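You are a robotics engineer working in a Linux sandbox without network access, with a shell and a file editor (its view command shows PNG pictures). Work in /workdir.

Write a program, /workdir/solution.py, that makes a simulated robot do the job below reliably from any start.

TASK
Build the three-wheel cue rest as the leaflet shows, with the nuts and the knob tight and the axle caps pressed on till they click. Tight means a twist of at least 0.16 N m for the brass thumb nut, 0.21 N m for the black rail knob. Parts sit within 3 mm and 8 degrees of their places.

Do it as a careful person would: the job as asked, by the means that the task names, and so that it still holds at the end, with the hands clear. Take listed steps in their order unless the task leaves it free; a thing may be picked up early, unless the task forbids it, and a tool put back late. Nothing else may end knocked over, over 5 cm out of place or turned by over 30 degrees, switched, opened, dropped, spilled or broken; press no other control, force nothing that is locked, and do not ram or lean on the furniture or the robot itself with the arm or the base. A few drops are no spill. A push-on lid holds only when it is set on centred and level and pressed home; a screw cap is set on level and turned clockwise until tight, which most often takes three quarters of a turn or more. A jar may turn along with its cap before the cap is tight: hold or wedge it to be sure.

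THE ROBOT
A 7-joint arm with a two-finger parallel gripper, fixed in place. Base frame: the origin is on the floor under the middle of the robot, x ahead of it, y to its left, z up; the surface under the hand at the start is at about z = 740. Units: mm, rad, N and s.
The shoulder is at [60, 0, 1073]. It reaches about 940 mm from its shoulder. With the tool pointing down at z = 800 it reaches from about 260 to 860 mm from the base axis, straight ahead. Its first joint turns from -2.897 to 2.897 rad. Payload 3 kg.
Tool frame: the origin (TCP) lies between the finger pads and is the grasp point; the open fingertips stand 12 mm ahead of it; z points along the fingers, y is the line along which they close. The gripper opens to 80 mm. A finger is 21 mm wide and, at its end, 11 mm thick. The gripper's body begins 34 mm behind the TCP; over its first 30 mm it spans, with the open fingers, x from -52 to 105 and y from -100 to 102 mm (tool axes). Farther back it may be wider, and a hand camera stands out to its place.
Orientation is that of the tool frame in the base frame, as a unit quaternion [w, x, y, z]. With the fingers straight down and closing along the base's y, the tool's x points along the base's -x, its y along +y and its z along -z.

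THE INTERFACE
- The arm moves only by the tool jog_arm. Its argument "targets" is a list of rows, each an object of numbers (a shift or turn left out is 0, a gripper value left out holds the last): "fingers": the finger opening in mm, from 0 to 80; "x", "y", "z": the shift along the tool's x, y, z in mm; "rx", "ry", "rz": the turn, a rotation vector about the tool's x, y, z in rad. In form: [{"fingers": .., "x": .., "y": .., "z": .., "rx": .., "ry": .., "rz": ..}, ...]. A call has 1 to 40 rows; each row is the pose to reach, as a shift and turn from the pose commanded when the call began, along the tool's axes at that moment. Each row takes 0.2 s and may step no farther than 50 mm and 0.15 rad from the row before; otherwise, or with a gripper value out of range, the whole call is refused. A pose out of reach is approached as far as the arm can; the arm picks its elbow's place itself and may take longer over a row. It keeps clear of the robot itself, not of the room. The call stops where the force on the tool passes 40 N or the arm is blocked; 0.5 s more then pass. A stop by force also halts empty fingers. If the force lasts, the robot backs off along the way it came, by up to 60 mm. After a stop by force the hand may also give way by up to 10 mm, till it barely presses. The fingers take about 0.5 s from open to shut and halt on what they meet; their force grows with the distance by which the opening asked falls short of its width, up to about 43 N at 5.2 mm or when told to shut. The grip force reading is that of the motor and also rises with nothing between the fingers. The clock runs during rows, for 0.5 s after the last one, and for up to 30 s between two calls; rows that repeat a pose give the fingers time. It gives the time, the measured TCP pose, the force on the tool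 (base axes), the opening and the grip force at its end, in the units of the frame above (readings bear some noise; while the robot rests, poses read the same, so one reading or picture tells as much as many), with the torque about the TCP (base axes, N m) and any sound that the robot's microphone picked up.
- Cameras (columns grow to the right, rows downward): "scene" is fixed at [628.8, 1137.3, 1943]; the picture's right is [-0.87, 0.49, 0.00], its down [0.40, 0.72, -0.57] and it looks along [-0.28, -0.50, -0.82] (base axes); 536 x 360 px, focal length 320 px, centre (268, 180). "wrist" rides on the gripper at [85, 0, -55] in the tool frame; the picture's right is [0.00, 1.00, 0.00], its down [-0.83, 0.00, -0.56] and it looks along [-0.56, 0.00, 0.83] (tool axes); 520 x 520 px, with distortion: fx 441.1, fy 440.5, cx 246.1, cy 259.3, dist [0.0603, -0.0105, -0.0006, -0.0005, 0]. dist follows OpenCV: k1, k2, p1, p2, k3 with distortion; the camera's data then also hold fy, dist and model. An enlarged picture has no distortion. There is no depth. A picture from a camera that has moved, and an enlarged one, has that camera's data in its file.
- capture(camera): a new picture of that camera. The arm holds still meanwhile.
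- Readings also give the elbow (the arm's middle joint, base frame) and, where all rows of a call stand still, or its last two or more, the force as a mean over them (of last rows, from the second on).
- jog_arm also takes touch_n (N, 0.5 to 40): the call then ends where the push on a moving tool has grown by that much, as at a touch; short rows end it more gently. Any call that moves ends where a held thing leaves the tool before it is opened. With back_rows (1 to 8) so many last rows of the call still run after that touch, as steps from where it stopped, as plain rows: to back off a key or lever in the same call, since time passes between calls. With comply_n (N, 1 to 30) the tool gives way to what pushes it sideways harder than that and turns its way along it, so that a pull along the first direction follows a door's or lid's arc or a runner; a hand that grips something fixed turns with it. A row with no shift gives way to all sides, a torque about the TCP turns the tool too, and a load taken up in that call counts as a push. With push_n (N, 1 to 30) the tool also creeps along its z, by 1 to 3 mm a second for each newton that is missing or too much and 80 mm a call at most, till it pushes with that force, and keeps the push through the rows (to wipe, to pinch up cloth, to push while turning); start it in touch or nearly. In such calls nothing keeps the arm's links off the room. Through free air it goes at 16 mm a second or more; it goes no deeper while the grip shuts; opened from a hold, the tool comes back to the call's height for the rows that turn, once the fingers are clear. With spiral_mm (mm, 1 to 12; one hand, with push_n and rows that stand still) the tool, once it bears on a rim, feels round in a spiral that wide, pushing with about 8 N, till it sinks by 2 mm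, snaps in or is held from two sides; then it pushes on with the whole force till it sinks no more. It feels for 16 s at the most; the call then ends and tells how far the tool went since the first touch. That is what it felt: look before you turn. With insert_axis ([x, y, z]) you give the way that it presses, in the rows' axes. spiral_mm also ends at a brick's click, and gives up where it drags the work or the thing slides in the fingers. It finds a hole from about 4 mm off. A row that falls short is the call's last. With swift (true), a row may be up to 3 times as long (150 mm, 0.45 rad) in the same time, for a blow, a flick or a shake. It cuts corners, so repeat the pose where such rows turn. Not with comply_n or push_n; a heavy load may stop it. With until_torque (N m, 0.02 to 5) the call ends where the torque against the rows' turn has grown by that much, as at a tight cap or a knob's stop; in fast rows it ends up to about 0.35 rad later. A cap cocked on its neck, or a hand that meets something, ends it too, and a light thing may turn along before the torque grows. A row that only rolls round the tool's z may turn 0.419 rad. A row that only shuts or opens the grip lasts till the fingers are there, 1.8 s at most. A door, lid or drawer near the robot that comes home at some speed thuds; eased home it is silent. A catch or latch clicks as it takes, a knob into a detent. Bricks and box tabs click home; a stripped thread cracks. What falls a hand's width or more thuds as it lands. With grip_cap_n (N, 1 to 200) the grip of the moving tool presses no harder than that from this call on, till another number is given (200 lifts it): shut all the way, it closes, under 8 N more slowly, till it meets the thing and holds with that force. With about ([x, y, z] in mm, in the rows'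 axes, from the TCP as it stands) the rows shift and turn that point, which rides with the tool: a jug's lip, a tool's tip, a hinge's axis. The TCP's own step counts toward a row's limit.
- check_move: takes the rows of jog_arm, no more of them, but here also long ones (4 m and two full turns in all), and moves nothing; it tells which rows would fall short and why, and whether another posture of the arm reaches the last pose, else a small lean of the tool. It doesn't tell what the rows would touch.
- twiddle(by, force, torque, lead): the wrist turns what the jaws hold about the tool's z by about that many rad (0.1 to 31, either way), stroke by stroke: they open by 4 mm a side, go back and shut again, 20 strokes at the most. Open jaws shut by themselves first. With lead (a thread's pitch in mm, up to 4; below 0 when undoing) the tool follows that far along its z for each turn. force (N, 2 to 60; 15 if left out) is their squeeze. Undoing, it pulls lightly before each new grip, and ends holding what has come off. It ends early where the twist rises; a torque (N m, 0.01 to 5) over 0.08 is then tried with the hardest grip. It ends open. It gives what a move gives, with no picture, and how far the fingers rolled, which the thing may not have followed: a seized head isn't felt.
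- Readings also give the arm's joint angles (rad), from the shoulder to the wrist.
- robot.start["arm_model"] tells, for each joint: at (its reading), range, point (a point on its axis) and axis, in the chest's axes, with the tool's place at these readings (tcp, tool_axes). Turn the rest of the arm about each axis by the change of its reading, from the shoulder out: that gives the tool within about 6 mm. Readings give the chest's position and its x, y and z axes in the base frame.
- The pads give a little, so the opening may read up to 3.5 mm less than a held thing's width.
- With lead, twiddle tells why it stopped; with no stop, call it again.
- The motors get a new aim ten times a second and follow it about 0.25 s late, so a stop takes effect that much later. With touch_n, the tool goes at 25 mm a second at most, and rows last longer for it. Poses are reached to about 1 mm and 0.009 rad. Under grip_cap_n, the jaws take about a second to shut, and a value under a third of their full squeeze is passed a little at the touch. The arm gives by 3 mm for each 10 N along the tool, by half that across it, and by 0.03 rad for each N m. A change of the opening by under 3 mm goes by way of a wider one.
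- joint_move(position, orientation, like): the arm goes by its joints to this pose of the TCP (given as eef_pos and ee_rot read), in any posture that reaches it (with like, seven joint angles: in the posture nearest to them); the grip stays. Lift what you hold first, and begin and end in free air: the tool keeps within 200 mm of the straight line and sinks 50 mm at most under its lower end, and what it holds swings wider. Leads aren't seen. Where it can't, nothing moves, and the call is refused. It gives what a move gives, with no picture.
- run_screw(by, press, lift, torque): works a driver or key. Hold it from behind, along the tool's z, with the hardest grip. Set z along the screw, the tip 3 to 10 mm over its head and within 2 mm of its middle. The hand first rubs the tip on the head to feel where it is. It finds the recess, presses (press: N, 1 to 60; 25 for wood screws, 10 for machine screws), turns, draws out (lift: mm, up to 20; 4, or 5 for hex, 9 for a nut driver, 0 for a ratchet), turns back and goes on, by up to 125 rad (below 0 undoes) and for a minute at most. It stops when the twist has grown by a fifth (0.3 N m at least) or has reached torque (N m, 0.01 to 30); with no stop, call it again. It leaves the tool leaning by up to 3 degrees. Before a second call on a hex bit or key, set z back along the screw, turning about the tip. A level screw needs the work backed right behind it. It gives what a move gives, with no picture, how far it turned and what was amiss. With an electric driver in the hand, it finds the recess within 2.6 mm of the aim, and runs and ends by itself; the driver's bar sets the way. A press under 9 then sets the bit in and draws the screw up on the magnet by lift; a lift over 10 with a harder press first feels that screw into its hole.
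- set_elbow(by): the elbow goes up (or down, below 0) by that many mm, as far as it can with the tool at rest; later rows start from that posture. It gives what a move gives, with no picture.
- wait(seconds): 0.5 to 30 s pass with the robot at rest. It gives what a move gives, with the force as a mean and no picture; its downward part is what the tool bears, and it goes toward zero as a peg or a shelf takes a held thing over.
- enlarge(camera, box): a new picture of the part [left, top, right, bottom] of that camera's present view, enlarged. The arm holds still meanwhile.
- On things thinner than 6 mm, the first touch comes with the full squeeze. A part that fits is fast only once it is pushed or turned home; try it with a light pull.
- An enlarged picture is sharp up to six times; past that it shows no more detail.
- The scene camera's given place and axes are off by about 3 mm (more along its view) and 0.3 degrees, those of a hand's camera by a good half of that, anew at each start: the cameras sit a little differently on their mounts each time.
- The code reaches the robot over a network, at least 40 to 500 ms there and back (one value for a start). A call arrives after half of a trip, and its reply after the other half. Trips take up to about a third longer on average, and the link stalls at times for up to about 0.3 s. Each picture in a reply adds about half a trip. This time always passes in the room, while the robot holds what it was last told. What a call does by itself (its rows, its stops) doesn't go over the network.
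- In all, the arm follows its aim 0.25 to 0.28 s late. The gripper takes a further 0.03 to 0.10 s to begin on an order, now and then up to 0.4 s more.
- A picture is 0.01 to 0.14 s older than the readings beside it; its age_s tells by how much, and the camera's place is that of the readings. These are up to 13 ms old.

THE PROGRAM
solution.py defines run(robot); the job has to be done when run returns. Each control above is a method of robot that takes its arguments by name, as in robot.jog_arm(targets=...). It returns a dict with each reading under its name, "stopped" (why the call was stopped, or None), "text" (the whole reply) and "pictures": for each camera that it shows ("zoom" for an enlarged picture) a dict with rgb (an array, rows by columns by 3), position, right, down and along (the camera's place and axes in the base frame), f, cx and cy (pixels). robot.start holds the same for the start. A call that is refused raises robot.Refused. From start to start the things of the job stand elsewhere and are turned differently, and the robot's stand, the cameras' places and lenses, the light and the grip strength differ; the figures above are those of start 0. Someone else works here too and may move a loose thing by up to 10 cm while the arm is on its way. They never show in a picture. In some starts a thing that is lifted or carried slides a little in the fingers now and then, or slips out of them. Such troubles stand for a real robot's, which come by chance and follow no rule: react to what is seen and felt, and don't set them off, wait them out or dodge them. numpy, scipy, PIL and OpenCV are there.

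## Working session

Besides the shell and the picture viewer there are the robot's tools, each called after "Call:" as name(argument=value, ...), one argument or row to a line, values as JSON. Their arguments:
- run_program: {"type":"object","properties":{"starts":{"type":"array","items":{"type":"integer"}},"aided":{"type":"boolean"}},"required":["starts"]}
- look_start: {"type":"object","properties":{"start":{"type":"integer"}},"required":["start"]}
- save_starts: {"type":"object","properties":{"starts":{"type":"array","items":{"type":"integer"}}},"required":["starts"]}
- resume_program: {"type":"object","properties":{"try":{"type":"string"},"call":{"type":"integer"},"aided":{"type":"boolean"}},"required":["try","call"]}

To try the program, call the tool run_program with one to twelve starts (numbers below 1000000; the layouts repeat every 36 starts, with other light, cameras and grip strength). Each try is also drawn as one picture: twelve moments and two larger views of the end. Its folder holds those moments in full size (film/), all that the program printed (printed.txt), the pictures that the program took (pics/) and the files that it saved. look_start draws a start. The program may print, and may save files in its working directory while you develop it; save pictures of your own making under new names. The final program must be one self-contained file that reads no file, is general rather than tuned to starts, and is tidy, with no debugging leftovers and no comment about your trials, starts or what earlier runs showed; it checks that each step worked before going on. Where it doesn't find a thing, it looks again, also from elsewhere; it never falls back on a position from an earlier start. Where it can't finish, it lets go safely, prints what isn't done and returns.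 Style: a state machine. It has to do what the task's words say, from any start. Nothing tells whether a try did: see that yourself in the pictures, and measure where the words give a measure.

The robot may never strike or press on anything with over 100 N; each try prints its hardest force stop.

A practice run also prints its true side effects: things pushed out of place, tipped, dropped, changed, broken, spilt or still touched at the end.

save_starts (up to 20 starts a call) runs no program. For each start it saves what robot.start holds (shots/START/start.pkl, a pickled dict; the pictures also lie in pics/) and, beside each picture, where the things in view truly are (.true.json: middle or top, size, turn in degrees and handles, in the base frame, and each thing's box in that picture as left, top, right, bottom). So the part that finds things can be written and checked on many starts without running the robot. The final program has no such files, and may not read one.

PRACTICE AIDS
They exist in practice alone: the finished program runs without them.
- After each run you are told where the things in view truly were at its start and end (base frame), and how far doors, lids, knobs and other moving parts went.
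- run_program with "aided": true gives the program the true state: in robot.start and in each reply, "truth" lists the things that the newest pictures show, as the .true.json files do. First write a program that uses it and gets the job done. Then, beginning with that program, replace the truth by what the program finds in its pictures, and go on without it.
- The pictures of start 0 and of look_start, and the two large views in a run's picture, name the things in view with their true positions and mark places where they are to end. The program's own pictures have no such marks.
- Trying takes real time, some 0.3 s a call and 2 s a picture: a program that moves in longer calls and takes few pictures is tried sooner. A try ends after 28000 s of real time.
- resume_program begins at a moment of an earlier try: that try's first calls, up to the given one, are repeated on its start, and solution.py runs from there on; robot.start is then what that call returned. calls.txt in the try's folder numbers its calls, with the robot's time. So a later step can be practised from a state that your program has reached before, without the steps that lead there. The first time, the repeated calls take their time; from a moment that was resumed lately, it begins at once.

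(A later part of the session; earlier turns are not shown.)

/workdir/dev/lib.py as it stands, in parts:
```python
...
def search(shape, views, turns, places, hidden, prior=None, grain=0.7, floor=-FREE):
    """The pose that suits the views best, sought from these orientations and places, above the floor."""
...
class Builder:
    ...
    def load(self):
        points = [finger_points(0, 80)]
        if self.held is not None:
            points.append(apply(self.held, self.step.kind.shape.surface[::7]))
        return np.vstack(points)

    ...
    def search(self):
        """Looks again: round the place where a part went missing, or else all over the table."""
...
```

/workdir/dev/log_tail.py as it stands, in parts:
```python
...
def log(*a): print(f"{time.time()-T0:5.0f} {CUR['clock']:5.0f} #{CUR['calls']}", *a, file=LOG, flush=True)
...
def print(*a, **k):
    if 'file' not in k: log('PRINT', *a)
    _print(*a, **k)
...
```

Call:
run_program(
  starts=[36,39,41,43,44,47,48,49,51,52,53,55],
  aided=true,
)

```text
start 36: the program ran to its end; ended at 2385 s after 1211 calls; force stops 0; side effects: none; picture: runs/022_start36/film.png
truly, at the start (base frame, mm): blue slide arm middle [813.0, -278.0, 757.0], turned -147.0 degrees; orange rest wheel middle [346.0, -639.0, 754.0], turned 82.0 degrees; blue slide arm middle [675.0, -124.0, 766.0], turned 71.0 degrees; orange rest wheel middle [207.0, -426.0, 754.0], turned -138.0 degrees; blue slide arm middle [713.0, -241.0, 766.0], turned -116.0 degrees; orange rest wheel middle [402.0, -401.0, 754.0], turned -7.0 degrees; rail clamp bar middle [643.0, -13.0, 754.0], turned 175.0 degrees; brass thumb nut middle [400.0, -618.0, 756.0], turned 95.0 degrees; brass thumb nut middle [626.0, -424.0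, 748.0], turned -50.0 degrees; brass thumb nut middle [135.0, -567.0, 748.0], turned -21.0 degrees; black rail knob middle [306.0, -305.0, 753.0], turned 140.0 degrees
truly, at the end (base frame, mm): blue slide arm middle [479.0, -356.0, 778.0], turned -105.0 degrees; wide steel washer middle [473.0, -377.0, 772.0], turned -165.0 degrees; orange rest wheel middle [522.0, -293.0, 784.0], turned 112.0 degrees; blue slide arm middle [550.0, -285.0, 778.0], turned 15.0 degrees; wide steel washer middle [570.0, -279.0, 772.0], turned -150.0 degrees; orange rest wheel middle [486.0, -328.0, 784.0], turned -108.0 degrees; blue slide arm middle [452.0, -259.0, 778.0], turned 135.0 degrees; orange rest wheel middle [473.0, -280.0, 784.0], turned 8.0 degrees; rail clamp bar middle [572.0, -378.0, 780.0], turned -135.0 degrees; brass thumb nut middle [571.0, -279.0, 780.0], turned 110.0 degrees; black axle cap middle [473.0, -280.0, 795.0], turned 127.0 degrees; brass thumb nut middle [437.0, -243.0, 780.0], turned -4.0 degrees; black axle cap middle [522.0, -293.0, 795.0], turned 98.0 degrees; brass thumb nut middle [473.0, -377.0, 780.0], turned 11.0 degrees; black axle cap middle [486.0, -328.0, 795.0], turned 74.0 degrees; black rail knob middle [572.0, -378.0, 794.0], turned 132.0 degrees
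rail knob: the arm was stopped on its way
The cue rest is built.

start 39: the program ran to its end; ended at 2070 s after 1224 calls; force stops 0; side effects: none; picture: runs/022_start39/film.png
truly, at the start (base frame, mm): blue slide arm middle [156.0, 794.0, 765.0], turned 140.0 degrees; wide steel washer middle [208.0, 562.0, 758.0], turned -45.0 degrees; orange rest wheel middle [498.0, 215.0, 754.0], turned 27.0 degrees; blue slide arm middle [154.0, 721.0, 766.0], turned 142.0 degrees; wide steel washer middle [251.0, 605.0, 758.0], turned -45.0 degrees; white nylon spacer middle [634.0, 170.0, 744.0], turned 134.0 degrees; orange rest wheel middle [688.0, 220.0, 745.0], turned 158.0 degrees; blue slide arm middle [275.0, 687.0, 766.0], turned -127.0 degrees; wide steel washer middle [293.0, 647.0, 758.0], turned -45.0 degrees; white nylon spacer middle [433.0, 343.0, 753.0], turned 15.0 degrees; orange rest wheel middle [301.0, 351.0, 745.0], turned 171.0 degrees; rail clamp bar middle [161.0, 537.0, 754.0], turned 113.0 degrees; brass thumb nut middle [676.0, 372.0, 756.0], turned -7.0 degrees; black axle cap middle [710.0, 309.0, 745.0], turned -53.0 degrees; brass thumb nut middle [352.0, 309.0, 748.0], turned -151.0 degrees; black axle cap middle [491.0, 410.0, 754.0], turned -85.0 degrees
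truly, at the end (base frame, mm): blue slide arm middle [430.0, 480.0, 778.0], turned -15.0 degrees; wide steel washer middle [352.0, 572.0, 772.0], turned -59.0 degrees; orange rest wheel middle [353.0, 474.0, 784.0], turned 57.0 degrees; blue slide arm middle [357.0, 551.0, 778.0], turned 106.0 degrees; white nylon spacer middle [365.0, 523.0, 775.0], turned 179.0 degrees; orange rest wheel middle [365.0, 523.0, 784.0], turned -157.0 degrees; blue slide arm middle [332.0, 453.0, 778.0], turned -134.0 degrees; wide steel washer middle [450.0, 475.0, 772.0], turned -74.0 degrees; white nylon spacer middle [352.0, 474.0, 775.0], turned 31.0 degrees; orange rest wheel middle [402.0, 488.0, 784.0], turned -157.0 degrees; rail clamp bar middle [450.0, 574.0, 780.0], turned 136.0 degrees; brass thumb nut middle [450.0, 475.0, 780.0], turned -7.0 degrees; black axle cap middle [402.0, 488.0, 795.0], turned -83.0 degrees; brass thumb nut middle [316.0, 438.0, 780.0], turned -103.0 degrees; black axle cap middle [352.0, 474.0, 795.0], turned -69.0 degrees; brass thumb nut middle [351.0, 572.0, 780.0], turned 110.0 degrees
spacer: the fingers missed the part
spacer: the part isn't where it was
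spacer: the part isn't where it was
spacer: the fingers met something
The cue rest is built.

start 41: the program ran to its end; ended at 2799 s after 1439 calls; force stops 0; side effects: none; picture: runs/022_start41/film.png
truly, at the start (base frame, mm): blue slide arm middle [87.0, 675.0, 766.0], turned -9.0 degrees; white nylon spacer middle [567.0, 341.0, 753.0], turned -107.0 degrees; orange rest wheel middle [642.0, 410.0, 754.0], turned -113.0 degrees; blue slide arm middle [113.0, 835.0, 760.0], turned 38.0 degrees; white nylon spacer middle [506.0, 601.0, 744.0], turned 106.0 degrees; orange rest wheel middle [450.0, 241.0, 752.0], turned 136.0 degrees; blue slide arm middle [288.0, 800.0, 766.0], turned 118.0 degrees; white nylon spacer middle [686.0, 378.0, 744.0], turned 148.0 degrees; orange rest wheel middle [412.0, 352.0, 754.0], turned 178.0 degrees; rail clamp bar middle [218.0, 791.0, 754.0], turned -56.0 degrees; brass thumb nut middle [682.0, 490.0, 748.0], turned 18.0 degrees; black axle cap middle [539.0, 199.0, 747.0], turned -21.0 degrees; brass thumb nut middle [433.0, 671.0, 751.0], turned -27.0 degrees; black axle cap middle [527.0, 565.0, 754.0], turned 13.0 degrees; brass thumb nut middle [577.0, 447.0, 756.0], turned 140.0 degrees; black axle cap middle [493.0, 192.0, 745.0], turned 118.0 degrees
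truly, at the end (base frame, mm): blue slide arm middle [319.0, 587.0, 778.0], turned 104.0 degrees; orange rest wheel middle [312.0, 510.0, 784.0], turned -75.0 degrees; blue slide arm middle [390.0, 515.0, 778.0], turned -16.0 degrees; wide steel washer middle [313.0, 608.0, 772.0], turned -61.0 degrees; orange rest wheel middle [326.0, 558.0, 784.0], turned -164.0 degrees; blue slide arm middle [291.0, 490.0, 778.0], turned -136.0 degrees; wide steel washer middle [411.0, 509.0, 772.0], turned -61.0 degrees; orange rest wheel middle [362.0, 522.0, 784.0], turned -167.0 degrees; rail clamp bar middle [412.0, 608.0, 780.0], turned -46.0 degrees; brass thumb nut middle [314.0, 608.0, 780.0], turned 18.0 degrees; black axle cap middle [362.0, 522.0, 795.0], turned -22.0 degrees; brass thumb nut middle [410.0, 509.0, 780.0], turned 17.0 degrees; black axle cap middle [312.0, 510.0, 795.0], turned 70.0 degrees; brass thumb nut middle [276.0, 475.0, 780.0], turned 140.0 degrees; black axle cap middle [326.0, 559.0, 795.0], turned 133.0 degrees; black rail knob middle [413.0, 608.0, 794.0], turned 57.0 degrees
wheel: the fingers met something
wheel: the fingers met something
axle cap: the arm was stopped on its way
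axle cap: the fingers can't get at the part
rail knob: the fingers can't get at the part
The cue rest is built.

start 43: the program ran to its end; ended at 2340 s after 1282 calls; force stops 0; side effects: none; picture: runs/022_start43/film.png
truly, at the start (base frame, mm): blue slide arm middle [94.0, 645.0, 766.0], turned 122.0 degrees; wide steel washer middle [208.0, 562.0, 758.0], turned -45.0 degrees; white nylon spacer middle [662.0, 316.0, 753.0], turned 108.0 degrees; orange rest wheel middle [594.0, 168.0, 745.0], turned -18.0 degrees; blue slide arm middle [216.0, 662.0, 766.0], turned -37.0 degrees; wide steel washer middle [251.0, 605.0, 758.0], turned -45.0 degrees; white nylon spacer middle [665.0, 442.0, 744.0], turned -34.0 degrees; orange rest wheel middle [566.0, 372.0, 754.0], turned 13.0 degrees; blue slide arm middle [221.0, 742.0, 766.0], turned -20.0 degrees; wide steel washer middle [293.0, 647.0, 758.0], turned -45.0 degrees; white nylon spacer middle [621.0, 303.0, 753.0], turned -156.0 degrees; orange rest wheel middle [513.0, 610.0, 745.0], turned -142.0 degrees; rail clamp bar middle [322.0, 768.0, 754.0], turned 139.0 degrees; brass thumb nut middle [572.0, 312.0, 756.0], turned -34.0 degrees; brass thumb nut middle [428.0, 693.0, 748.0], turned 104.0 degrees; black axle cap middle [621.0, 390.0, 754.0], turned 41.0 degrees
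truly, at the end (base frame, mm): blue slide arm middle [356.0, 552.0, 778.0], turned 104.0 degrees; wide steel washer middle [351.0, 573.0, 772.0], turned -59.0 degrees; orange rest wheel middle [363.0, 524.0, 784.0], turned 26.0 degrees; blue slide arm middle [331.0, 455.0, 778.0], turned -135.0 degrees; orange rest wheel middle [352.0, 475.0, 784.0], turned 43.0 degrees; blue slide arm middle [428.0, 480.0, 778.0], turned -15.0 degrees; wide steel washer middle [449.0, 475.0, 772.0], turned -75.0 degrees; orange rest wheel middle [400.0, 487.0, 784.0], turned -96.0 degrees; rail clamp bar middle [450.0, 574.0, 780.0], turned -45.0 degrees; brass thumb nut middle [350.0, 572.0, 780.0], turned -18.0 degrees; black axle cap middle [400.0, 487.0, 795.0], turned 166.0 degrees; brass thumb nut middle [315.0, 438.0, 780.0], turned 152.0 degrees; black axle cap middle [363.0, 524.0, 795.0], turned 70.0 degrees; brass thumb nut middle [449.0, 474.0, 780.0], turned 11.0 degrees; black axle cap middle [352.0, 476.0, 795.0], turned -34.0 degrees; black rail knob middle [450.0, 574.0, 794.0], turned -141.0 degrees
clamp bar: the fingers missed the part
The cue rest is built.

start 44: the program ran to its end; ended at 2096 s after 1262 calls; force stops 0; side effects: none; picture: runs/022_start44/film.png
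truly, at the start (base frame, mm): blue slide arm middle [153.0, 698.0, 766.0], turned 48.0 degrees; wide steel washer middle [173.0, 527.0, 758.0], turned -45.0 degrees; orange rest wheel middle [562.0, 465.0, 752.0], turned -96.0 degrees; blue slide arm middle [16.0, 659.0, 764.0], turned 15.0 degrees; wide steel washer middle [216.0, 569.0, 758.0], turned -45.0 degrees; white nylon spacer middle [556.0, 141.0, 744.0], turned -127.0 degrees; orange rest wheel middle [555.0, 327.0, 754.0], turned 133.0 degrees; blue slide arm middle [198.0, 642.0, 766.0], turned -96.0 degrees; wide steel washer middle [258.0, 612.0, 758.0], turned -45.0 degrees; orange rest wheel middle [520.0, 359.0, 754.0], turned 34.0 degrees; rail clamp bar middle [407.0, 625.0, 752.0], turned 148.0 degrees; brass thumb nut middle [357.0, 285.0, 756.0], turned 180.0 degrees; black axle cap middle [405.0, 197.0, 745.0], turned -31.0 degrees; brass thumb nut middle [530.0, 503.0, 752.0], turned -91.0 degrees; black axle cap middle [467.0, 320.0, 754.0], turned 17.0 degrees; brass thumb nut middle [494.0, 159.0, 756.0], turned 104.0 degrees
truly, at the end (base frame, mm): blue slide arm middle [322.0, 516.0, 778.0], turned 106.0 degrees; wide steel washer middle [316.0, 537.0, 772.0], turned -64.0 degrees; orange rest wheel middle [330.0, 488.0, 784.0], turned -61.0 degrees; blue slide arm middle [394.0, 445.0, 778.0], turned -14.0 degrees; orange rest wheel middle [365.0, 452.0, 784.0], turned 164.0 degrees; blue slide arm middle [296.0, 418.0, 778.0], turned -134.0 degrees; wide steel washer middle [414.0, 440.0, 772.0], turned -74.0 degrees; orange rest wheel middle [317.0, 439.0, 784.0], turned 49.0 degrees; rail clamp bar middle [415.0, 539.0, 780.0], turned 135.0 degrees; brass thumb nut middle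 [281.0, 402.0, 780.0], turned -179.0 degrees; black axle cap middle [330.0, 488.0, 795.0], turned 29.0 degrees; brass thumb nut middle [316.0, 537.0, 780.0], turned -74.0 degrees; black axle cap middle [317.0, 438.0, 795.0], turned 33.0 degrees; brass thumb nut middle [415.0, 440.0, 780.0], turned 106.0 degrees; black axle cap middle [366.0, 452.0, 795.0], turned -96.0 degrees; black rail knob middle [415.0, 539.0, 794.0], turned 156.0 degrees
thumb nut: the part isn't where it was
The cue rest is built.

start 47: the program ran to its end; ended at 1970 s after 1197 calls; force stops 0; side effects: none; picture: runs/022_start47/film.png
truly, at the start (base frame, mm): blue slide arm middle [522.0, 354.0, 757.0], turned 104.0 degrees; white nylon spacer middle [760.0, -23.0, 753.0], turned 114.0 degrees; orange rest wheel middle [748.0, 41.0, 754.0], turned -94.0 degrees; blue slide arm middle [556.0, 537.0, 766.0], turned 80.0 degrees; white nylon spacer middle [831.0, -23.0, 744.0], turned -16.0 degrees; orange rest wheel middle [790.0, -73.0, 754.0], turned 122.0 degrees; blue slide arm middle [631.0, 549.0, 765.0], turned 82.0 degrees; white nylon spacer middle [535.0, 31.0, 744.0], turned 79.0 degrees; orange rest wheel middle [714.0, -233.0, 745.0], turned -153.0 degrees; rail clamp bar middle [801.0, 476.0, 754.0], turned -16.0 degrees; brass thumb nut middle [673.0, -70.0, 756.0], turned -171.0 degrees; black axle cap middle [630.0, 21.0, 754.0], turned 134.0 degrees; brass thumb nut middle [815.0, 23.0, 756.0], turned -164.0 degrees; black axle cap middle [618.0, 55.0, 754.0], turned -105.0 degrees; brass thumb nut middle [518.0, -35.0, 748.0], turned 98.0 degrees; black axle cap middle [573.0, 68.0, 754.0], turned -33.0 degrees
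truly, at the end (base frame, mm): blue slide arm middle [605.0, 192.0, 778.0], turned 179.0 degrees; orange rest wheel middle [634.0, 192.0, 784.0], turned -80.0 degrees; blue slide arm middle [693.0, 241.0, 778.0], turned 59.0 degrees; wide steel washer middle [704.0, 259.0, 772.0], turned -106.0 degrees; orange rest wheel middle [679.0, 216.0, 784.0], turned 136.0 degrees; blue slide arm middle [692.0, 139.0, 778.0], turned -61.0 degrees; wide steel washer middle [702.0, 121.0, 772.0], turned -106.0 degrees; orange rest wheel middle [678.0, 165.0, 784.0], turned -123.0 degrees; rail clamp bar middle [774.0, 189.0, 780.0], turned -91.0 degrees; brass thumb nut middle [702.0, 121.0, 780.0], turned -156.0 degrees; black axle cap middle [678.0, 164.0, 795.0], turned 147.0 degrees; brass thumb nut middle [583.0, 192.0, 780.0], turned -148.0 degrees; black axle cap middle [634.0, 192.0, 795.0], turned -121.0 degrees; brass thumb nut middle [704.0, 259.0, 780.0], turned 128.0 degrees; black axle cap middle [678.0, 216.0, 795.0], turned -65.0 degrees; black rail knob middle [774.0, 189.0, 794.0], turned -140.0 degrees
The cue rest is built.

start 48: the program ran to its end; ended at 2151 s after 1168 calls; force stops 0; side effects: none; picture: runs/022_start48/film.png
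truly, at the start (base frame, mm): blue slide arm middle [781.0, 41.0, 766.0], turned -130.0 degrees; wide steel washer middle [668.0, -103.0, 758.0], turned -135.0 degrees; orange rest wheel middle [385.0, -434.0, 754.0], turned -69.0 degrees; blue slide arm middle [794.0, -61.0, 766.0], turned -28.0 degrees; blue slide arm middle [893.0, -190.0, 766.0], turned -106.0 degrees; rail clamp bar middle [870.0, -14.0, 751.0], turned -76.0 degrees; brass thumb nut middle [284.0, -421.0, 756.0], turned 169.0 degrees; brass thumb nut middle [511.0, -437.0, 756.0], turned 77.0 degrees; black rail knob middle [471.0, -561.0, 758.0], turned -16.0 degrees
truly, at the end (base frame, mm): blue slide arm middle [584.0, -320.0, 778.0], turned -105.0 degrees; wide steel washer middle [579.0, -340.0, 772.0], turned -150.0 degrees; orange rest wheel middle [592.0, -291.0, 784.0], turned -40.0 degrees; blue slide arm middle [558.0, -222.0, 778.0], turned 135.0 degrees; wide steel washer middle [677.0, -243.0, 772.0], turned -135.0 degrees; orange rest wheel middle [578.0, -242.0, 784.0], turned 170.0 degrees; blue slide arm middle [656.0, -248.0, 778.0], turned 15.0 degrees; orange rest wheel middle [628.0, -255.0, 784.0], turned 114.0 degrees; rail clamp bar middle [678.0, -342.0, 780.0], turned -135.0 degrees; brass thumb nut middle [677.0, -242.0, 780.0], turned -161.0 degrees; black axle cap middle [628.0, -256.0, 795.0], turned -108.0 degrees; brass thumb nut middle [579.0, -340.0, 780.0], turned -62.0 degrees; black axle cap middle [579.0, -242.0, 795.0], turned 47.0 degrees; brass thumb nut middle [543.0, -206.0, 780.0], turned 93.0 degrees; black axle cap middle [592.0, -292.0, 795.0], turned -67.0 degrees; black rail knob middle [678.0, -342.0, 794.0], turned -4.0 degrees
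The cue rest is built.

start 49: the program ran to its end; ended at 1874 s after 1229 calls; force stops 0; side effects: none; picture: runs/022_start49/film.png
truly, at the start (base frame, mm): blue slide arm middle [141.0, 589.0, 766.0], turned -14.0 degrees; wide steel washer middle [208.0, 562.0, 758.0], turned -45.0 degrees; white nylon spacer middle [606.0, 519.0, 744.0], turned 147.0 degrees; orange rest wheel middle [547.0, 226.0, 754.0], turned 46.0 degrees; blue slide arm middle [216.0, 814.0, 766.0], turned 14.0 degrees; wide steel washer middle [251.0, 605.0, 758.0], turned -45.0 degrees; orange rest wheel middle [395.0, 295.0, 752.0], turned 110.0 degrees; blue slide arm middle [183.0, 744.0, 766.0], turned 118.0 degrees; wide steel washer middle [293.0, 647.0, 758.0], turned -45.0 degrees; white nylon spacer middle [554.0, 571.0, 744.0], turned -101.0 degrees; orange rest wheel middle [454.0, 383.0, 754.0], turned 123.0 degrees; rail clamp bar middle [216.0, 658.0, 754.0], turned -134.0 degrees; brass thumb nut middle [467.0, 298.0, 756.0], turned 81.0 degrees; black axle cap middle [272.0, 386.0, 745.0], turned -81.0 degrees; brass thumb nut middle [568.0, 478.0, 756.0], turned 104.0 degrees; brass thumb nut middle [627.0, 333.0, 756.0], turned -171.0 degrees
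truly, at the end (base frame, mm): blue slide arm middle [331.0, 453.0, 778.0], turned -135.0 degrees; wide steel washer middle [351.0, 572.0, 772.0], turned -60.0 degrees; orange rest wheel middle [400.0, 488.0, 784.0], turned 76.0 degrees; blue slide arm middle [428.0, 480.0, 778.0], turned -14.0 degrees; orange rest wheel middle [365.0, 522.0, 784.0], turned 163.0 degrees; blue slide arm middle [357.0, 550.0, 778.0], turned 106.0 degrees; wide steel washer middle [449.0, 475.0, 772.0], turned -75.0 degrees; orange rest wheel middle [352.0, 474.0, 784.0], turned 139.0 degrees; rail clamp bar middle [450.0, 574.0, 780.0], turned -45.0 degrees; brass thumb nut middle [350.0, 572.0, 780.0], turned 96.0 degrees; black axle cap middle [352.0, 474.0, 795.0], turned -155.0 degrees; brass thumb nut middle [315.0, 438.0, 780.0], turned 104.0 degrees; black axle cap middle [400.0, 487.0, 795.0], turned -139.0 degrees; brass thumb nut middle [449.0, 475.0, 780.0], turned 175.0 degrees; black axle cap middle [365.0, 522.0, 795.0], turned 129.0 degrees; black rail knob middle [450.0, 574.0, 794.0], turned -49.0 degrees
spacer: the part isn't where it was
The cue rest is built.

start 51: the program ran to its end; ended at 2154 s after 1812 calls; force stops 0; side effects: none; picture: runs/022_start51/film.png
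truly, at the start (base frame, mm): blue slide arm middle [0.0, 659.0, 766.0], turned -43.0 degrees; white nylon spacer middle [561.0, 403.0, 744.0], turned -105.0 degrees; orange rest wheel middle [514.0, 373.0, 754.0], turned 170.0 degrees; blue slide arm middle [90.0, 574.0, 766.0], turned -125.0 degrees; wide steel washer middle [145.0, 569.0, 758.0], turned -45.0 degrees; white nylon spacer middle [319.0, 301.0, 753.0], turned -20.0 degrees; orange rest wheel middle [527.0, 436.0, 750.0], turned 24.0 degrees; blue slide arm middle [114.0, 765.0, 766.0], turned 141.0 degrees; white nylon spacer middle [205.0, 332.0, 744.0], turned -38.0 degrees; rail clamp bar middle [205.0, 778.0, 751.0], turned 86.0 degrees; brass thumb nut middle [559.0, 310.0, 756.0], turned 31.0 degrees; black axle cap middle [484.0, 404.0, 754.0], turned 68.0 degrees; black axle cap middle [224.0, 301.0, 745.0], turned 57.0 degrees; brass thumb nut middle [447.0, 276.0, 756.0], turned 26.0 degrees; black rail knob middle [554.0, 221.0, 756.0], turned 40.0 degrees; cue rest frame middle [273.0, 471.0, 773.0], turned -45.0 degrees
truly, at the end (base frame, mm): blue slide arm middle [248.0, 518.0, 778.0], turned 105.0 degrees; blue slide arm middle [220.0, 421.0, 778.0], turned -135.0 degrees; rail clamp bar middle [342.0, 538.0, 780.0], turned 134.0 degrees; black rail knob middle [554.0, 221.0, 756.0], turned 40.0 degrees; cue rest frame middle [273.0, 472.0, 773.0], turned -46.0 degrees; cue rest board middle [278.0, 476.0, 750.0], turned -45.0 degrees
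slide arm: the arm was stopped on its way
thumb nut: the part isn't where it was
rail knob: the fingers can't get at the part
rail knob: the fingers can't get at the part
rail knob: there is no place to look from
rail knob: there is no place to look from
rail knob: there is no place to look from
rail knob: there is no place to look from
rail knob: there is no place to look from
rail knob: there is no place to look from
rail knob: there is no place to look from
rail knob: there is no place to look from
rail knob: there is no place to look from
rail knob: there is no place to look from
rail knob: there is no place to look from
rail knob: there is no place to look from
rail knob: there is no place to look from
rail knob: there is no place to look from
Not done: 1 x rail knob

start 52: the program ran to its end; ended at 2056 s after 1275 calls; force stops 0; side effects: none; picture: runs/022_start52/film.png
truly, at the start (base frame, mm): blue slide arm middle [599.0, 345.0, 766.0], turned 47.0 degrees; white nylon spacer middle [515.0, -6.0, 744.0], turned 116.0 degrees; orange rest wheel middle [547.0, -108.0, 754.0], turned 106.0 degrees; blue slide arm middle [738.0, 257.0, 766.0], turned 1.0 degrees; white nylon spacer middle [838.0, -57.0, 744.0], turned 37.0 degrees; orange rest wheel middle [512.0, -156.0, 745.0], turned 46.0 degrees; blue slide arm middle [700.0, 334.0, 766.0], turned 89.0 degrees; white nylon spacer middle [736.0, -369.0, 744.0], turned 84.0 degrees; orange rest wheel middle [796.0, -280.0, 754.0], turned -50.0 degrees; rail clamp bar middle [802.0, 351.0, 754.0], turned -159.0 degrees; brass thumb nut middle [771.0, -224.0, 756.0], turned 125.0 degrees; black axle cap middle [697.0, -279.0, 754.0], turned 42.0 degrees; brass thumb nut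 middle [816.0, -203.0, 756.0], turned -74.0 degrees; black axle cap middle [697.0, -99.0, 754.0], turned 34.0 degrees; brass thumb nut middle [638.0, -382.0, 748.0], turned 24.0 degrees; black axle cap middle [620.0, -154.0, 754.0], turned 8.0 degrees
truly, at the end (base frame, mm): blue slide arm middle [692.0, 89.0, 778.0], turned 58.0 degrees; wide steel washer middle [702.0, -31.0, 772.0], turned -106.0 degrees; orange rest wheel middle [634.0, 39.0, 784.0], turned 121.0 degrees; blue slide arm middle [605.0, 40.0, 778.0], turned 180.0 degrees; wide steel washer middle [704.0, 107.0, 772.0], turned -91.0 degrees; white nylon spacer middle [635.0, 40.0, 775.0], turned 37.0 degrees; orange rest wheel middle [677.0, 64.0, 784.0], turned 74.0 degrees; blue slide arm middle [692.0, -12.0, 778.0], turned -61.0 degrees; orange rest wheel middle [678.0, 14.0, 784.0], turned -36.0 degrees; rail clamp bar middle [774.0, 37.0, 780.0], turned -91.0 degrees; brass thumb nut middle [583.0, 40.0, 780.0], turned 123.0 degrees; black axle cap middle [677.0, 14.0, 795.0], turned 71.0 degrees; brass thumb nut middle [704.0, 108.0, 780.0], turned -36.0 degrees; black axle cap middle [634.0, 40.0, 795.0], turned 138.0 degrees; brass thumb nut middle [702.0, -31.0, 780.0], turned 34.0 degrees; black axle cap middle [677.0, 64.0, 795.0], turned 51.0 degrees
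thumb nut: the arm was stopped on its way
The cue rest is built.

start 53: the program ran to its end; ended at 2193 s after 1208 calls; force stops 0; side effects: none; picture: runs/022_start53/film.png
truly, at the start (base frame, mm): blue slide arm middle [22.0, 702.0, 766.0], turned -76.0 degrees; white nylon spacer middle [578.0, 239.0, 744.0], turned -168.0 degrees; orange rest wheel middle [613.0, 323.0, 754.0], turned -53.0 degrees; blue slide arm middle [155.0, 682.0, 766.0], turned -145.0 degrees; orange rest wheel middle [519.0, 420.0, 754.0], turned -4.0 degrees; blue slide arm middle [118.0, 800.0, 766.0], turned -35.0 degrees; white nylon spacer middle [482.0, 277.0, 753.0], turned 69.0 degrees; orange rest wheel middle [495.0, 218.0, 754.0], turned 171.0 degrees; rail clamp bar middle [274.0, 790.0, 754.0], turned 122.0 degrees; black axle cap middle [423.0, 389.0, 754.0], turned -9.0 degrees; brass thumb nut middle [600.0, 405.0, 756.0], turned -59.0 degrees; black axle cap middle [407.0, 293.0, 754.0], turned 179.0 degrees; brass thumb nut middle [554.0, 295.0, 756.0], turned -163.0 degrees; black axle cap middle [674.0, 411.0, 754.0], turned 170.0 degrees; black rail knob middle [573.0, 359.0, 758.0], turned -79.0 degrees; cue rest frame middle [343.0, 541.0, 773.0], turned -45.0 degrees
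truly, at the end (base frame, mm): blue slide arm middle [319.0, 591.0, 778.0], turned 105.0 degrees; wide steel washer middle [314.0, 612.0, 772.0], turned -60.0 degrees; orange rest wheel middle [312.0, 513.0, 784.0], turned -39.0 degrees; blue slide arm middle [291.0, 493.0, 778.0], turned -135.0 degrees; orange rest wheel middle [363.0, 526.0, 784.0], turned 11.0 degrees; blue slide arm middle [391.0, 518.0, 778.0], turned -15.0 degrees; wide steel washer middle [411.0, 514.0, 772.0], turned -60.0 degrees; orange rest wheel middle [326.0, 563.0, 784.0], turned -160.0 degrees; rail clamp bar middle [413.0, 612.0, 780.0], turned 135.0 degrees; brass thumb nut middle [277.0, 478.0, 780.0], turned 12.0 degrees; black axle cap middle [312.0, 513.0, 795.0], turned 21.0 degrees; brass thumb nut middle [411.0, 513.0, 780.0], turned -60.0 degrees; black axle cap middle [326.0, 563.0, 795.0], turned -166.0 degrees; brass thumb nut middle [313.0, 612.0, 780.0], turned -152.0 degrees; black axle cap middle [363.0, 526.0, 795.0], turned -160.0 degrees; black rail knob middle [413.0, 612.0, 794.0], turned -67.0 degrees
The cue rest is built.

start 55: the program ran to its end; ended at 1816 s after 1149 calls; force stops 0; side effects: none; picture: runs/022_start55/film.png
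truly, at the start (base frame, mm): blue slide arm middle [433.0, 395.0, 765.0], turned 52.0 degrees; white nylon spacer middle [491.0, -155.0, 753.0], turned -167.0 degrees; orange rest wheel middle [630.0, -231.0, 745.0], turned 69.0 degrees; blue slide arm middle [423.0, 520.0, 760.0], turned 96.0 degrees; orange rest wheel middle [453.0, -165.0, 752.0], turned -179.0 degrees; blue slide arm middle [657.0, 536.0, 766.0], turned -73.0 degrees; white nylon spacer middle [579.0, -197.0, 744.0], turned -32.0 degrees; orange rest wheel middle [720.0, 122.0, 754.0], turned -42.0 degrees; rail clamp bar middle [578.0, 442.0, 754.0], turned 8.0 degrees; brass thumb nut middle [593.0, -126.0, 756.0], turned -16.0 degrees; black axle cap middle [419.0, 26.0, 745.0], turned 94.0 degrees; brass thumb nut middle [467.0, -254.0, 748.0], turned 103.0 degrees; black axle cap middle [513.0, -233.0, 745.0], turned -1.0 degrees; brass thumb nut middle [732.0, -114.0, 749.0], turned -176.0 degrees; black rail knob middle [654.0, -84.0, 758.0], turned 110.0 degrees; cue rest frame middle [576.0, 190.0, 773.0], turned -90.0 degrees
truly, at the end (base frame, mm): blue slide arm middle [505.0, 185.0, 778.0], turned -179.0 degrees; orange rest wheel middle [578.0, 211.0, 784.0], turned 99.0 degrees; blue slide arm middle [593.0, 237.0, 778.0], turned 60.0 degrees; wide steel washer middle [603.0, 255.0, 772.0], turned -90.0 degrees; orange rest wheel middle [535.0, 186.0, 784.0], turned -28.0 degrees; blue slide arm middle [593.0, 136.0, 778.0], turned -59.0 degrees; wide steel washer middle [605.0, 118.0, 772.0], turned -105.0 degrees; orange rest wheel middle [578.0, 162.0, 784.0], turned 19.0 degrees; rail clamp bar middle [675.0, 187.0, 780.0], turned 91.0 degrees; brass thumb nut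 middle [484.0, 185.0, 780.0], turned 17.0 degrees; black axle cap middle [578.0, 212.0, 795.0], turned 155.0 degrees; brass thumb nut middle [604.0, 117.0, 780.0], turned 134.0 degrees; black axle cap middle [578.0, 161.0, 795.0], turned 60.0 degrees; brass thumb nut middle [603.0, 256.0, 780.0], turned 155.0 degrees; black axle cap middle [534.0, 186.0, 795.0], turned -60.0 degrees; black rail knob middle [675.0, 187.0, 794.0], turned 122.0 degrees
The cue rest is built.
```

```bash
cd /workdir; n=$(grep -n "CHOOSE 19" runs/022_start51/log.txt | head -1 | awk '{print substr($4,2)}'); grep -m1 "CHOOSE 19" runs/022_start51/log.txt; dev/lg 022_start51 | awk '/INSPECT 19/{f=1} f' | grep -v "likeness\|locate axle" | head -50 | cut -c1-210
```

```text
 4372  2001 #1235 CHOOSE 19 rail knob hitches 1 q [ 0.02  0.56 -0.06  2.25 -1.65 -0.57  0.61] elbow z 1296.6
#1157 INSPECT 19 rail knob hitches 0
#1166 locate rail knob [554.58 221.26 756.7 ] tilt 90 ag [0.57 0.56] spot [ 6.84 -4.33] truth d [-0.58 -0.26 -0.7 ] tilt 90
#1166 PICK 19 rail knob hitches 0
#1166 grasp w 34 46 yaw -1.28 lean 0.75 held [2.64 0. 7.95] [-0.73 -0. ] r 544
#1167 check_move row 4, 5, 6, 7, 8, 9, 10, 11, 12 (row 4: joint 6, 7 at its end (1 is at the shoulder); short by 6.0 mm and 0.227 rad; an
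#1168 check_move row 5, 6, 7, 8, 9, 10, 11, 12, 13 (row 5: joint 6, 7 at its end (1 is at the shoulder); short by 4.0 mm and 0.14 rad; an
#1169 check_move row 3, 4, 5, 6, 7, 8, 9, 10, 11, 12 (row 3: joint 5, 6, 7 at its end (1 is at the shoulder); short by 7.0 mm and 0.244 r
#1169 grasp w 34 46 yaw 1.86 lean 0.55 held [-3.07 0. 7.38] [0.85 0. ] r 544
#1170 check_move row 6, 7, 8, 9, 10, 11, 12, 13, 14, 15 (row 6: joint 5, 6 at its end (1 is at the shoulder); short by 6.0 mm and 0.105 r
#1171 check_move row 6, 7, 8, 9, 10, 11, 12, 13, 14, 15, 16 (row 6: joint 5, 6 at its end (1 is at the shoulder); short by 3.0 mm and 0.0
#1172 check_move row 5, 6, 7, 8, 9, 10, 11, 12, 13, 14, 15, 16 (row 5: joint 5, 6 at its end (1 is at the shoulder); short by 3.0 mm and
#1172 grasp w 34 46 yaw -1.28 lean 0.60 held [2.97 0. 7.53] [-0.83 -0. ] r 544
#1173 check_move row 4, 5, 6, 7, 8, 9, 10, 11 (row 4: joint 6, 7 at its end (1 is at the shoulder); short by 6.0 mm and 0.227 rad; anothe
#1174 check_move row 3, 4, 5, 6, 7, 8, 9, 10, 11 (row 3: joint 6, 7 at its end (1 is at the shoulder); short by 3.0 mm and 0.105 rad; ano
#1175 check_move row 5, 6, 7, 8, 9, 10, 11, 12 (row 5: joint 6, 7 at its end (1 is at the shoulder); short by 4.0 mm and 0.122 rad; anoth
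#1175 grasp w 34 46 yaw -1.18 lean 0.79 held [-4.95 0. 9.12] [-0.73 0. ] r 540
#1176 check_move row 4, 5, 6, 7, 8, 9, 10, 11 (row 4: joint 6, 7 at its end (1 is at the shoulder); short by 2.0 mm and 0.07 rad; another
#1177 check_move row 4, 5, 6, 7, 8, 9, 10, 11 (row 4: joint 6, 7 at its end (1 is at the shoulder); short by 4.0 mm and 0.192 rad; anothe
#1178 check_move row 6, 7, 8, 9, 10, 11, 12 (row 6: joint 6, 7 at its end (1 is at the shoulder); short by 5.0 mm and 0.192 rad; another
#1178 grasp w 34 46 yaw -1.39 lean 0.79 held [-4.95 0. 9.12] [-0.73 -0. ] r 545
#1179 check_move row 4, 5, 6, 7, 8, 9, 10, 11, 12, 13 (row 4: joint 6, 7 at its end (1 is at the shoulder); short by 6.0 mm and 0.157 rad
#1180 check_move row 4, 5, 6, 7, 8, 9, 10, 11, 12, 13 (row 4: joint 6, 7 at its end (1 is at the shoulder); short by 9.0 mm and 0.244 rad
#1181 check_move row 5, 6, 7, 8, 9, 10, 11, 12, 13, 14 (row 5: joint 6, 7 at its end (1 is at the shoulder); short by 3.0 mm and 0.105 ra
#1181 grasp w 34 46 yaw 1.78 lean 0.60 held [ 2.16 0. 10.2 ] [ 0.85 -0. ] r 545
#1182 check_move row 5, 6, 7, 8, 9, 10, 11, 12, 13, 14, 15, 16 (row 5: joint 5, 6 at its end (1 is at the shoulder); short by 8.0 mm and
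#1183 check_move row 5, 6, 7, 8, 9, 10, 11, 12, 13, 14, 15, 16, 17 (row 5: joint 5, 6 at its end (1 is at the shoulder); short by 4.0 mm
#1184 check_move row 5, 6, 7, 8, 9, 10, 11, 12, 13, 14, 15, 16, 17 (row 5: joint 5, 6 at its end (1 is at the shoulder); short by 7.0 mm
#1184 grasp w 34 46 yaw 1.93 lean 0.60 held [ 2.16 0. 10.2 ] [0.85 0. ] r 540
#1185 check_move row 8, 9, 10, 11, 12, 13, 14, 15 (row 8: joint 5, 6 at its end (1 is at the shoulder); short by 4.0 mm and 0.105 rad; an
#1186 check_move row 8, 9, 10, 11, 12, 13, 14, 15, 16 (row 8: joint 5, 6 at its end (1 is at the shoulder); short by 3.0 mm and 0.07 rad;
#1187 check_move row 7, 8, 9, 10, 11, 12, 13, 14, 15, 16 (row 7: joint 5, 6 at its end (1 is at the shoulder); short by 4.0 mm and 0.087
#1187 grasp w 34 46 yaw -1.28 lean 0.45 held [ 3.24 -0. 7.06] [-0.9 -0. ] r 544
#1188 check_move row 4, 5, 6, 7, 8, 9, 10, 11 (row 4: joint 6, 7 at its end (1 is at the shoulder); short by 5.0 mm and 0.175 rad; anothe
#1189 check_move row 3, 4, 5, 6, 7, 8, 9, 10, 11 (row 3: joint 6, 7 at its end (1 is at the shoulder); short by 2.0 mm and 0.052 rad; ano
#1190 check_move row 5, 6, 7, 8, 9, 10, 11, 12 (row 5: joint 6, 7 at its end (1 is at the shoulder); short by 3.0 mm and 0.07 rad; anothe
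#1190 grasp w 34 46 yaw 1.86 lean 0.30 held [-3.44 0. 6.56] [ 0.96 -0. ] r 543
#1191 check_move row 7, 8, 9, 10, 11, 12, 13, 14, 15 (row 7: joint 5, 6 at its end (1 is at the shoulder); short by 5.0 mm and 0.105 rad;
#1192 check_move row 7, 8, 9, 10, 11, 12, 13, 14, 15, 16 (row 7: joint 5, 6 at its end (1 is at the shoulder); short by 3.0 mm and 0.052
#1193 grasp w 34 46 yaw -1.21 lean 0.65 held [-4.5 0. 8.96] [-0.83 0. ] r 540
#1196 grasp w 34 46 yaw -1.37 lean 0.65 held [-4.5 0. 8.96] [-0.83 -0. ] r 545
#1199 grasp w 34 46 yaw -1.28 lean 0.30 held [ 3.44 -0. 6.56] [-0.96 -0. ] r 543
#1202 DRAG 19 rail knob hitches 0
#1202 drag 3 yaw 0.37 lean 0.00 on part [-15.27 23.71 3.56] by [16.97 -5.65]
#1203 check_move row 5, 6, 7, 8, 9, 10 (row 5: joint 6, 7 at its end (1 is at the shoulder); short by 10.0 mm and 0.105 rad; another post
#1205 drag 3 yaw 1.94 lean 0.00 on part [-15.26 23.7 3.56] by [16.97 -5.65]
#1208 drag 3 yaw -1.20 lean 0.00 on part [-15.26 23.7 3.56] by [16.97 -5.65]
#1211 drag 3 yaw 3.51 lean 0.00 on part [-15.27 23.71 3.56] by [16.97 -5.65]
#1214 drag 3 yaw 0.89 lean 0.00 on part [-15.26 23.7 3.56] by [16.97 -5.65]
#1217 drag 3 yaw 1.42 lean 0.00 on part [-15.26 23.7 3.56] by [16.97 -5.65]
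#1220 drag 3 yaw -0.15 lean 0.00 on part [-15.27 23.71 3.56] by [16.97 -5.65]
```

```bash
cd /workdir && dev/lg 022_start51 1080 1170 | grep -v "likeness\|locate axle\|check_move\|height\|frame \[" | cut -c1-150 | tail -25; grep check_move runs/022_start51/log.txt | tail -3 | cut -c1-200; echo; for s in 36 39 41 43 44 47 48 49 51 52 53 55; do echo -n "$s: "; grep -c check_move runs/022_start$s/log.txt; done | tr '\n' ' '; python3 - <<'E'
import re,glob,numpy as np
Q=[]
for f in glob.glob('/workdir/runs/02[12]_start*/log.txt'):
    for l in open(f):
        m=re.search(r' q \[(.*?)\]',l)
        if m and 'start51' not in f: Q.append(np.array(m[1].split(),float))
Q=np.array(Q); np.set_printoptions(precision=2,suppress=True); print(len(Q)); print(np.percentile(Q,[0,0.3,1,50,99,99.7,100],axis=0))
import pickle
s=pickle.load(open(glob.glob('/workdir/shots/0/start.pkl')[0],'rb'))
print(s['arm_model'])
E
```

```text
#1095 CARRY 17 axle cap hitches 0
#1097 INSERT 17 axle cap hitches 0
#1101 in_hand [ 0.19 -0.04 9.25] moved [-0.07 -0.01 0.08] axis [-0.01 -0. ] ag [0.5] w 13.9 truth d [ 0.04 -0.21 -0.26] tilt 1
#1106 {'push_n': 5} ['heard: snap'] [-0.6, -1.1, 5.4] 13.9
#1109 CHECK 17 axle cap hitches 0
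#1117 on_peg [-0.14 -0.24 -0.35 -0. -0. -0. ] ag [0.54 0.52] truth d [-0.69 -0.72 0.05] tilt 0
#1117 CHOOSE 17 axle cap hitches 0 q [ 0.81 0.21 0.29 2.38 -0.12 0.57 -2.1 ] elbow z 1366.2
#1117 INSPECT 18 clamp bar hitches 0
#1125 locate rail knob [205.93 774.29 754.86] tilt 106 ag [0.31 0.14] spot [-0.24 4.48] truth d [ 348.07 -553.29 1.14] tilt 90
#1125 locate clamp bar [206.3 779.03 750.7 ] tilt 7 ag [0.43 0.49] spot [-0.62 -0.25] truth d [-0.3 -0.03 0.3 ] tilt 8
#1125 PICK 18 clamp bar hitches 0
#1125 grasp w 22 34 yaw 0.11 lean 0.07 held [-17.94 0. 10.44] [-0.08 -0. ] r 775
#1135 in_hand [-18.25 -0.14 10.81] moved [-0.3 -0.14 0.26] axis [-0.08 -0. ] ag [0.5] w 21.3 truth d [ 0.2 -0.89 0.83] tilt 8
#1135 CARRY 18 clamp bar hitches 0
#1137 INSERT 18 clamp bar hitches 0
#1141 in_hand [-18.45 -0.06 11.08] moved [-0.2 0.08 0.27] axis [-0.08 -0. ] ag [0.52] w 21.3 truth d [-0.39 -0.89 0.48] tilt 1
#1146 {'touch_n': 4} ['r 12: touch'] [0.5, 0.2, -1.0] 21.3
#1149 CHECK 18 clamp bar hitches 0
#1157 on_peg [-0.57 0.66 -0.46 -0. 0.01 0. ] ag [0.55 0.39] truth d [-0.22 -0.88 0.38] tilt 0
#1157 CHOOSE 18 clamp bar hitches 0 q [ 0.71 0.48 0.39 2.02 -0.29 0.68 -2.58] elbow z 1319.2
#1157 INSPECT 19 rail knob hitches 0
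#1166 locate rail knob [554.58 221.26 756.7 ] tilt 90 ag [0.57 0.56] spot [ 6.84 -4.33] truth d [-0.58 -0.26 -0.7 ] tilt 90
#1166 PICK 19 rail knob hitches 0
#1166 grasp w 34 46 yaw -1.28 lean 0.75 held [2.64 0. 7.95] [-0.73 -0. ] r 544
#1169 grasp w 34 46 yaw 1.86 lean 0.55 held [-3.07 0. 7.38] [0.85 0. ] r 544
 4661  2140 #1753        check_move row 4, 5, 6, 7, 8, 9 (row 4: joint 5, 6 at its end (1 is at the shoulder); short by 6.0 mm and 0.07 rad; another posture
 4672  2140 #1773        check_move row 4, 5, 6, 7, 8, 9 (row 4: joint 5, 6 at its end (1 is at the shoulder); short by 5.0 mm and 0.052 rad; another postur
 4687  2148 #1796        check_move row 4, 5, 6, 7 (row 4: joint 5, 6 at its end (1 is at the shoulder); short by 3.0 mm and 0.035 rad; another posture of t

36: 23 39: 0 41: 29 43: 0 44: 0 47: 0 48: 0 49: 0 51: 57 52: 0 53: 0 55: 0 1181
[[-2.17 -0.12 -1.28  0.86 -2.45 -0.58 -3.64]
 [-2.15 -0.1  -0.54  0.88 -2.   -0.54 -3.45]
 [-2.06 -0.09 -0.41  0.99 -1.22  0.07 -3.34]
 [ 0.07  0.59  0.62  1.99 -0.48  0.77 -1.1 ]
 [ 1.48  1.27  1.35  2.91  0.43  1.77  1.68]
 [ 1.67  1.31  1.39  2.92  1.07  1.92  2.07]
 [ 2.05  1.34  1.51  2.92  1.54  1.96  2.09]]
{'at': [0.24417, -0.58469, -0.83793, 2.49669, -0.4749, 1.11055, -0.27838], 'range': [[-2.86234, 2.86234], [-1.72788, 1.72788], [-2.86234, 2.86234], [0.10472, 3.03687], [-2.86234, 2.86234], [-0.57596, 3.12414], [-3.64774, 2.07694]], 'point': [[60.0, 0.0, 0.0], [60.0, 0.0, 0.0], [-109.2, -42.2, 263.5], [-49.8, -90.5, 294.0], [302.0, -230.2, 189.0], [302.0, -230.2, 189.0], [386.6, -254.3, 82.0]], 'axis': [[0.0, 0.0, 1.0], [-0.2417, 0.9704, 0.0], [-0.5356, -0.1334, 0.8339], [0.4397, 0.799, 0.4102], [0.8614, -0.2459, -0.4444], [0.2749, 0.9615, 0.0007], [0.0, 0.0008, -1.0]], 'slides': [False, False, False, False, False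, False, False], 'tcp': [386.6, -254.3, -18.0], 'tool_axes': [[-1.0, 0.0, 0.0], [0.0, 1.0, 0.0008], [0.0, 0.0008, -1.0]]}
```

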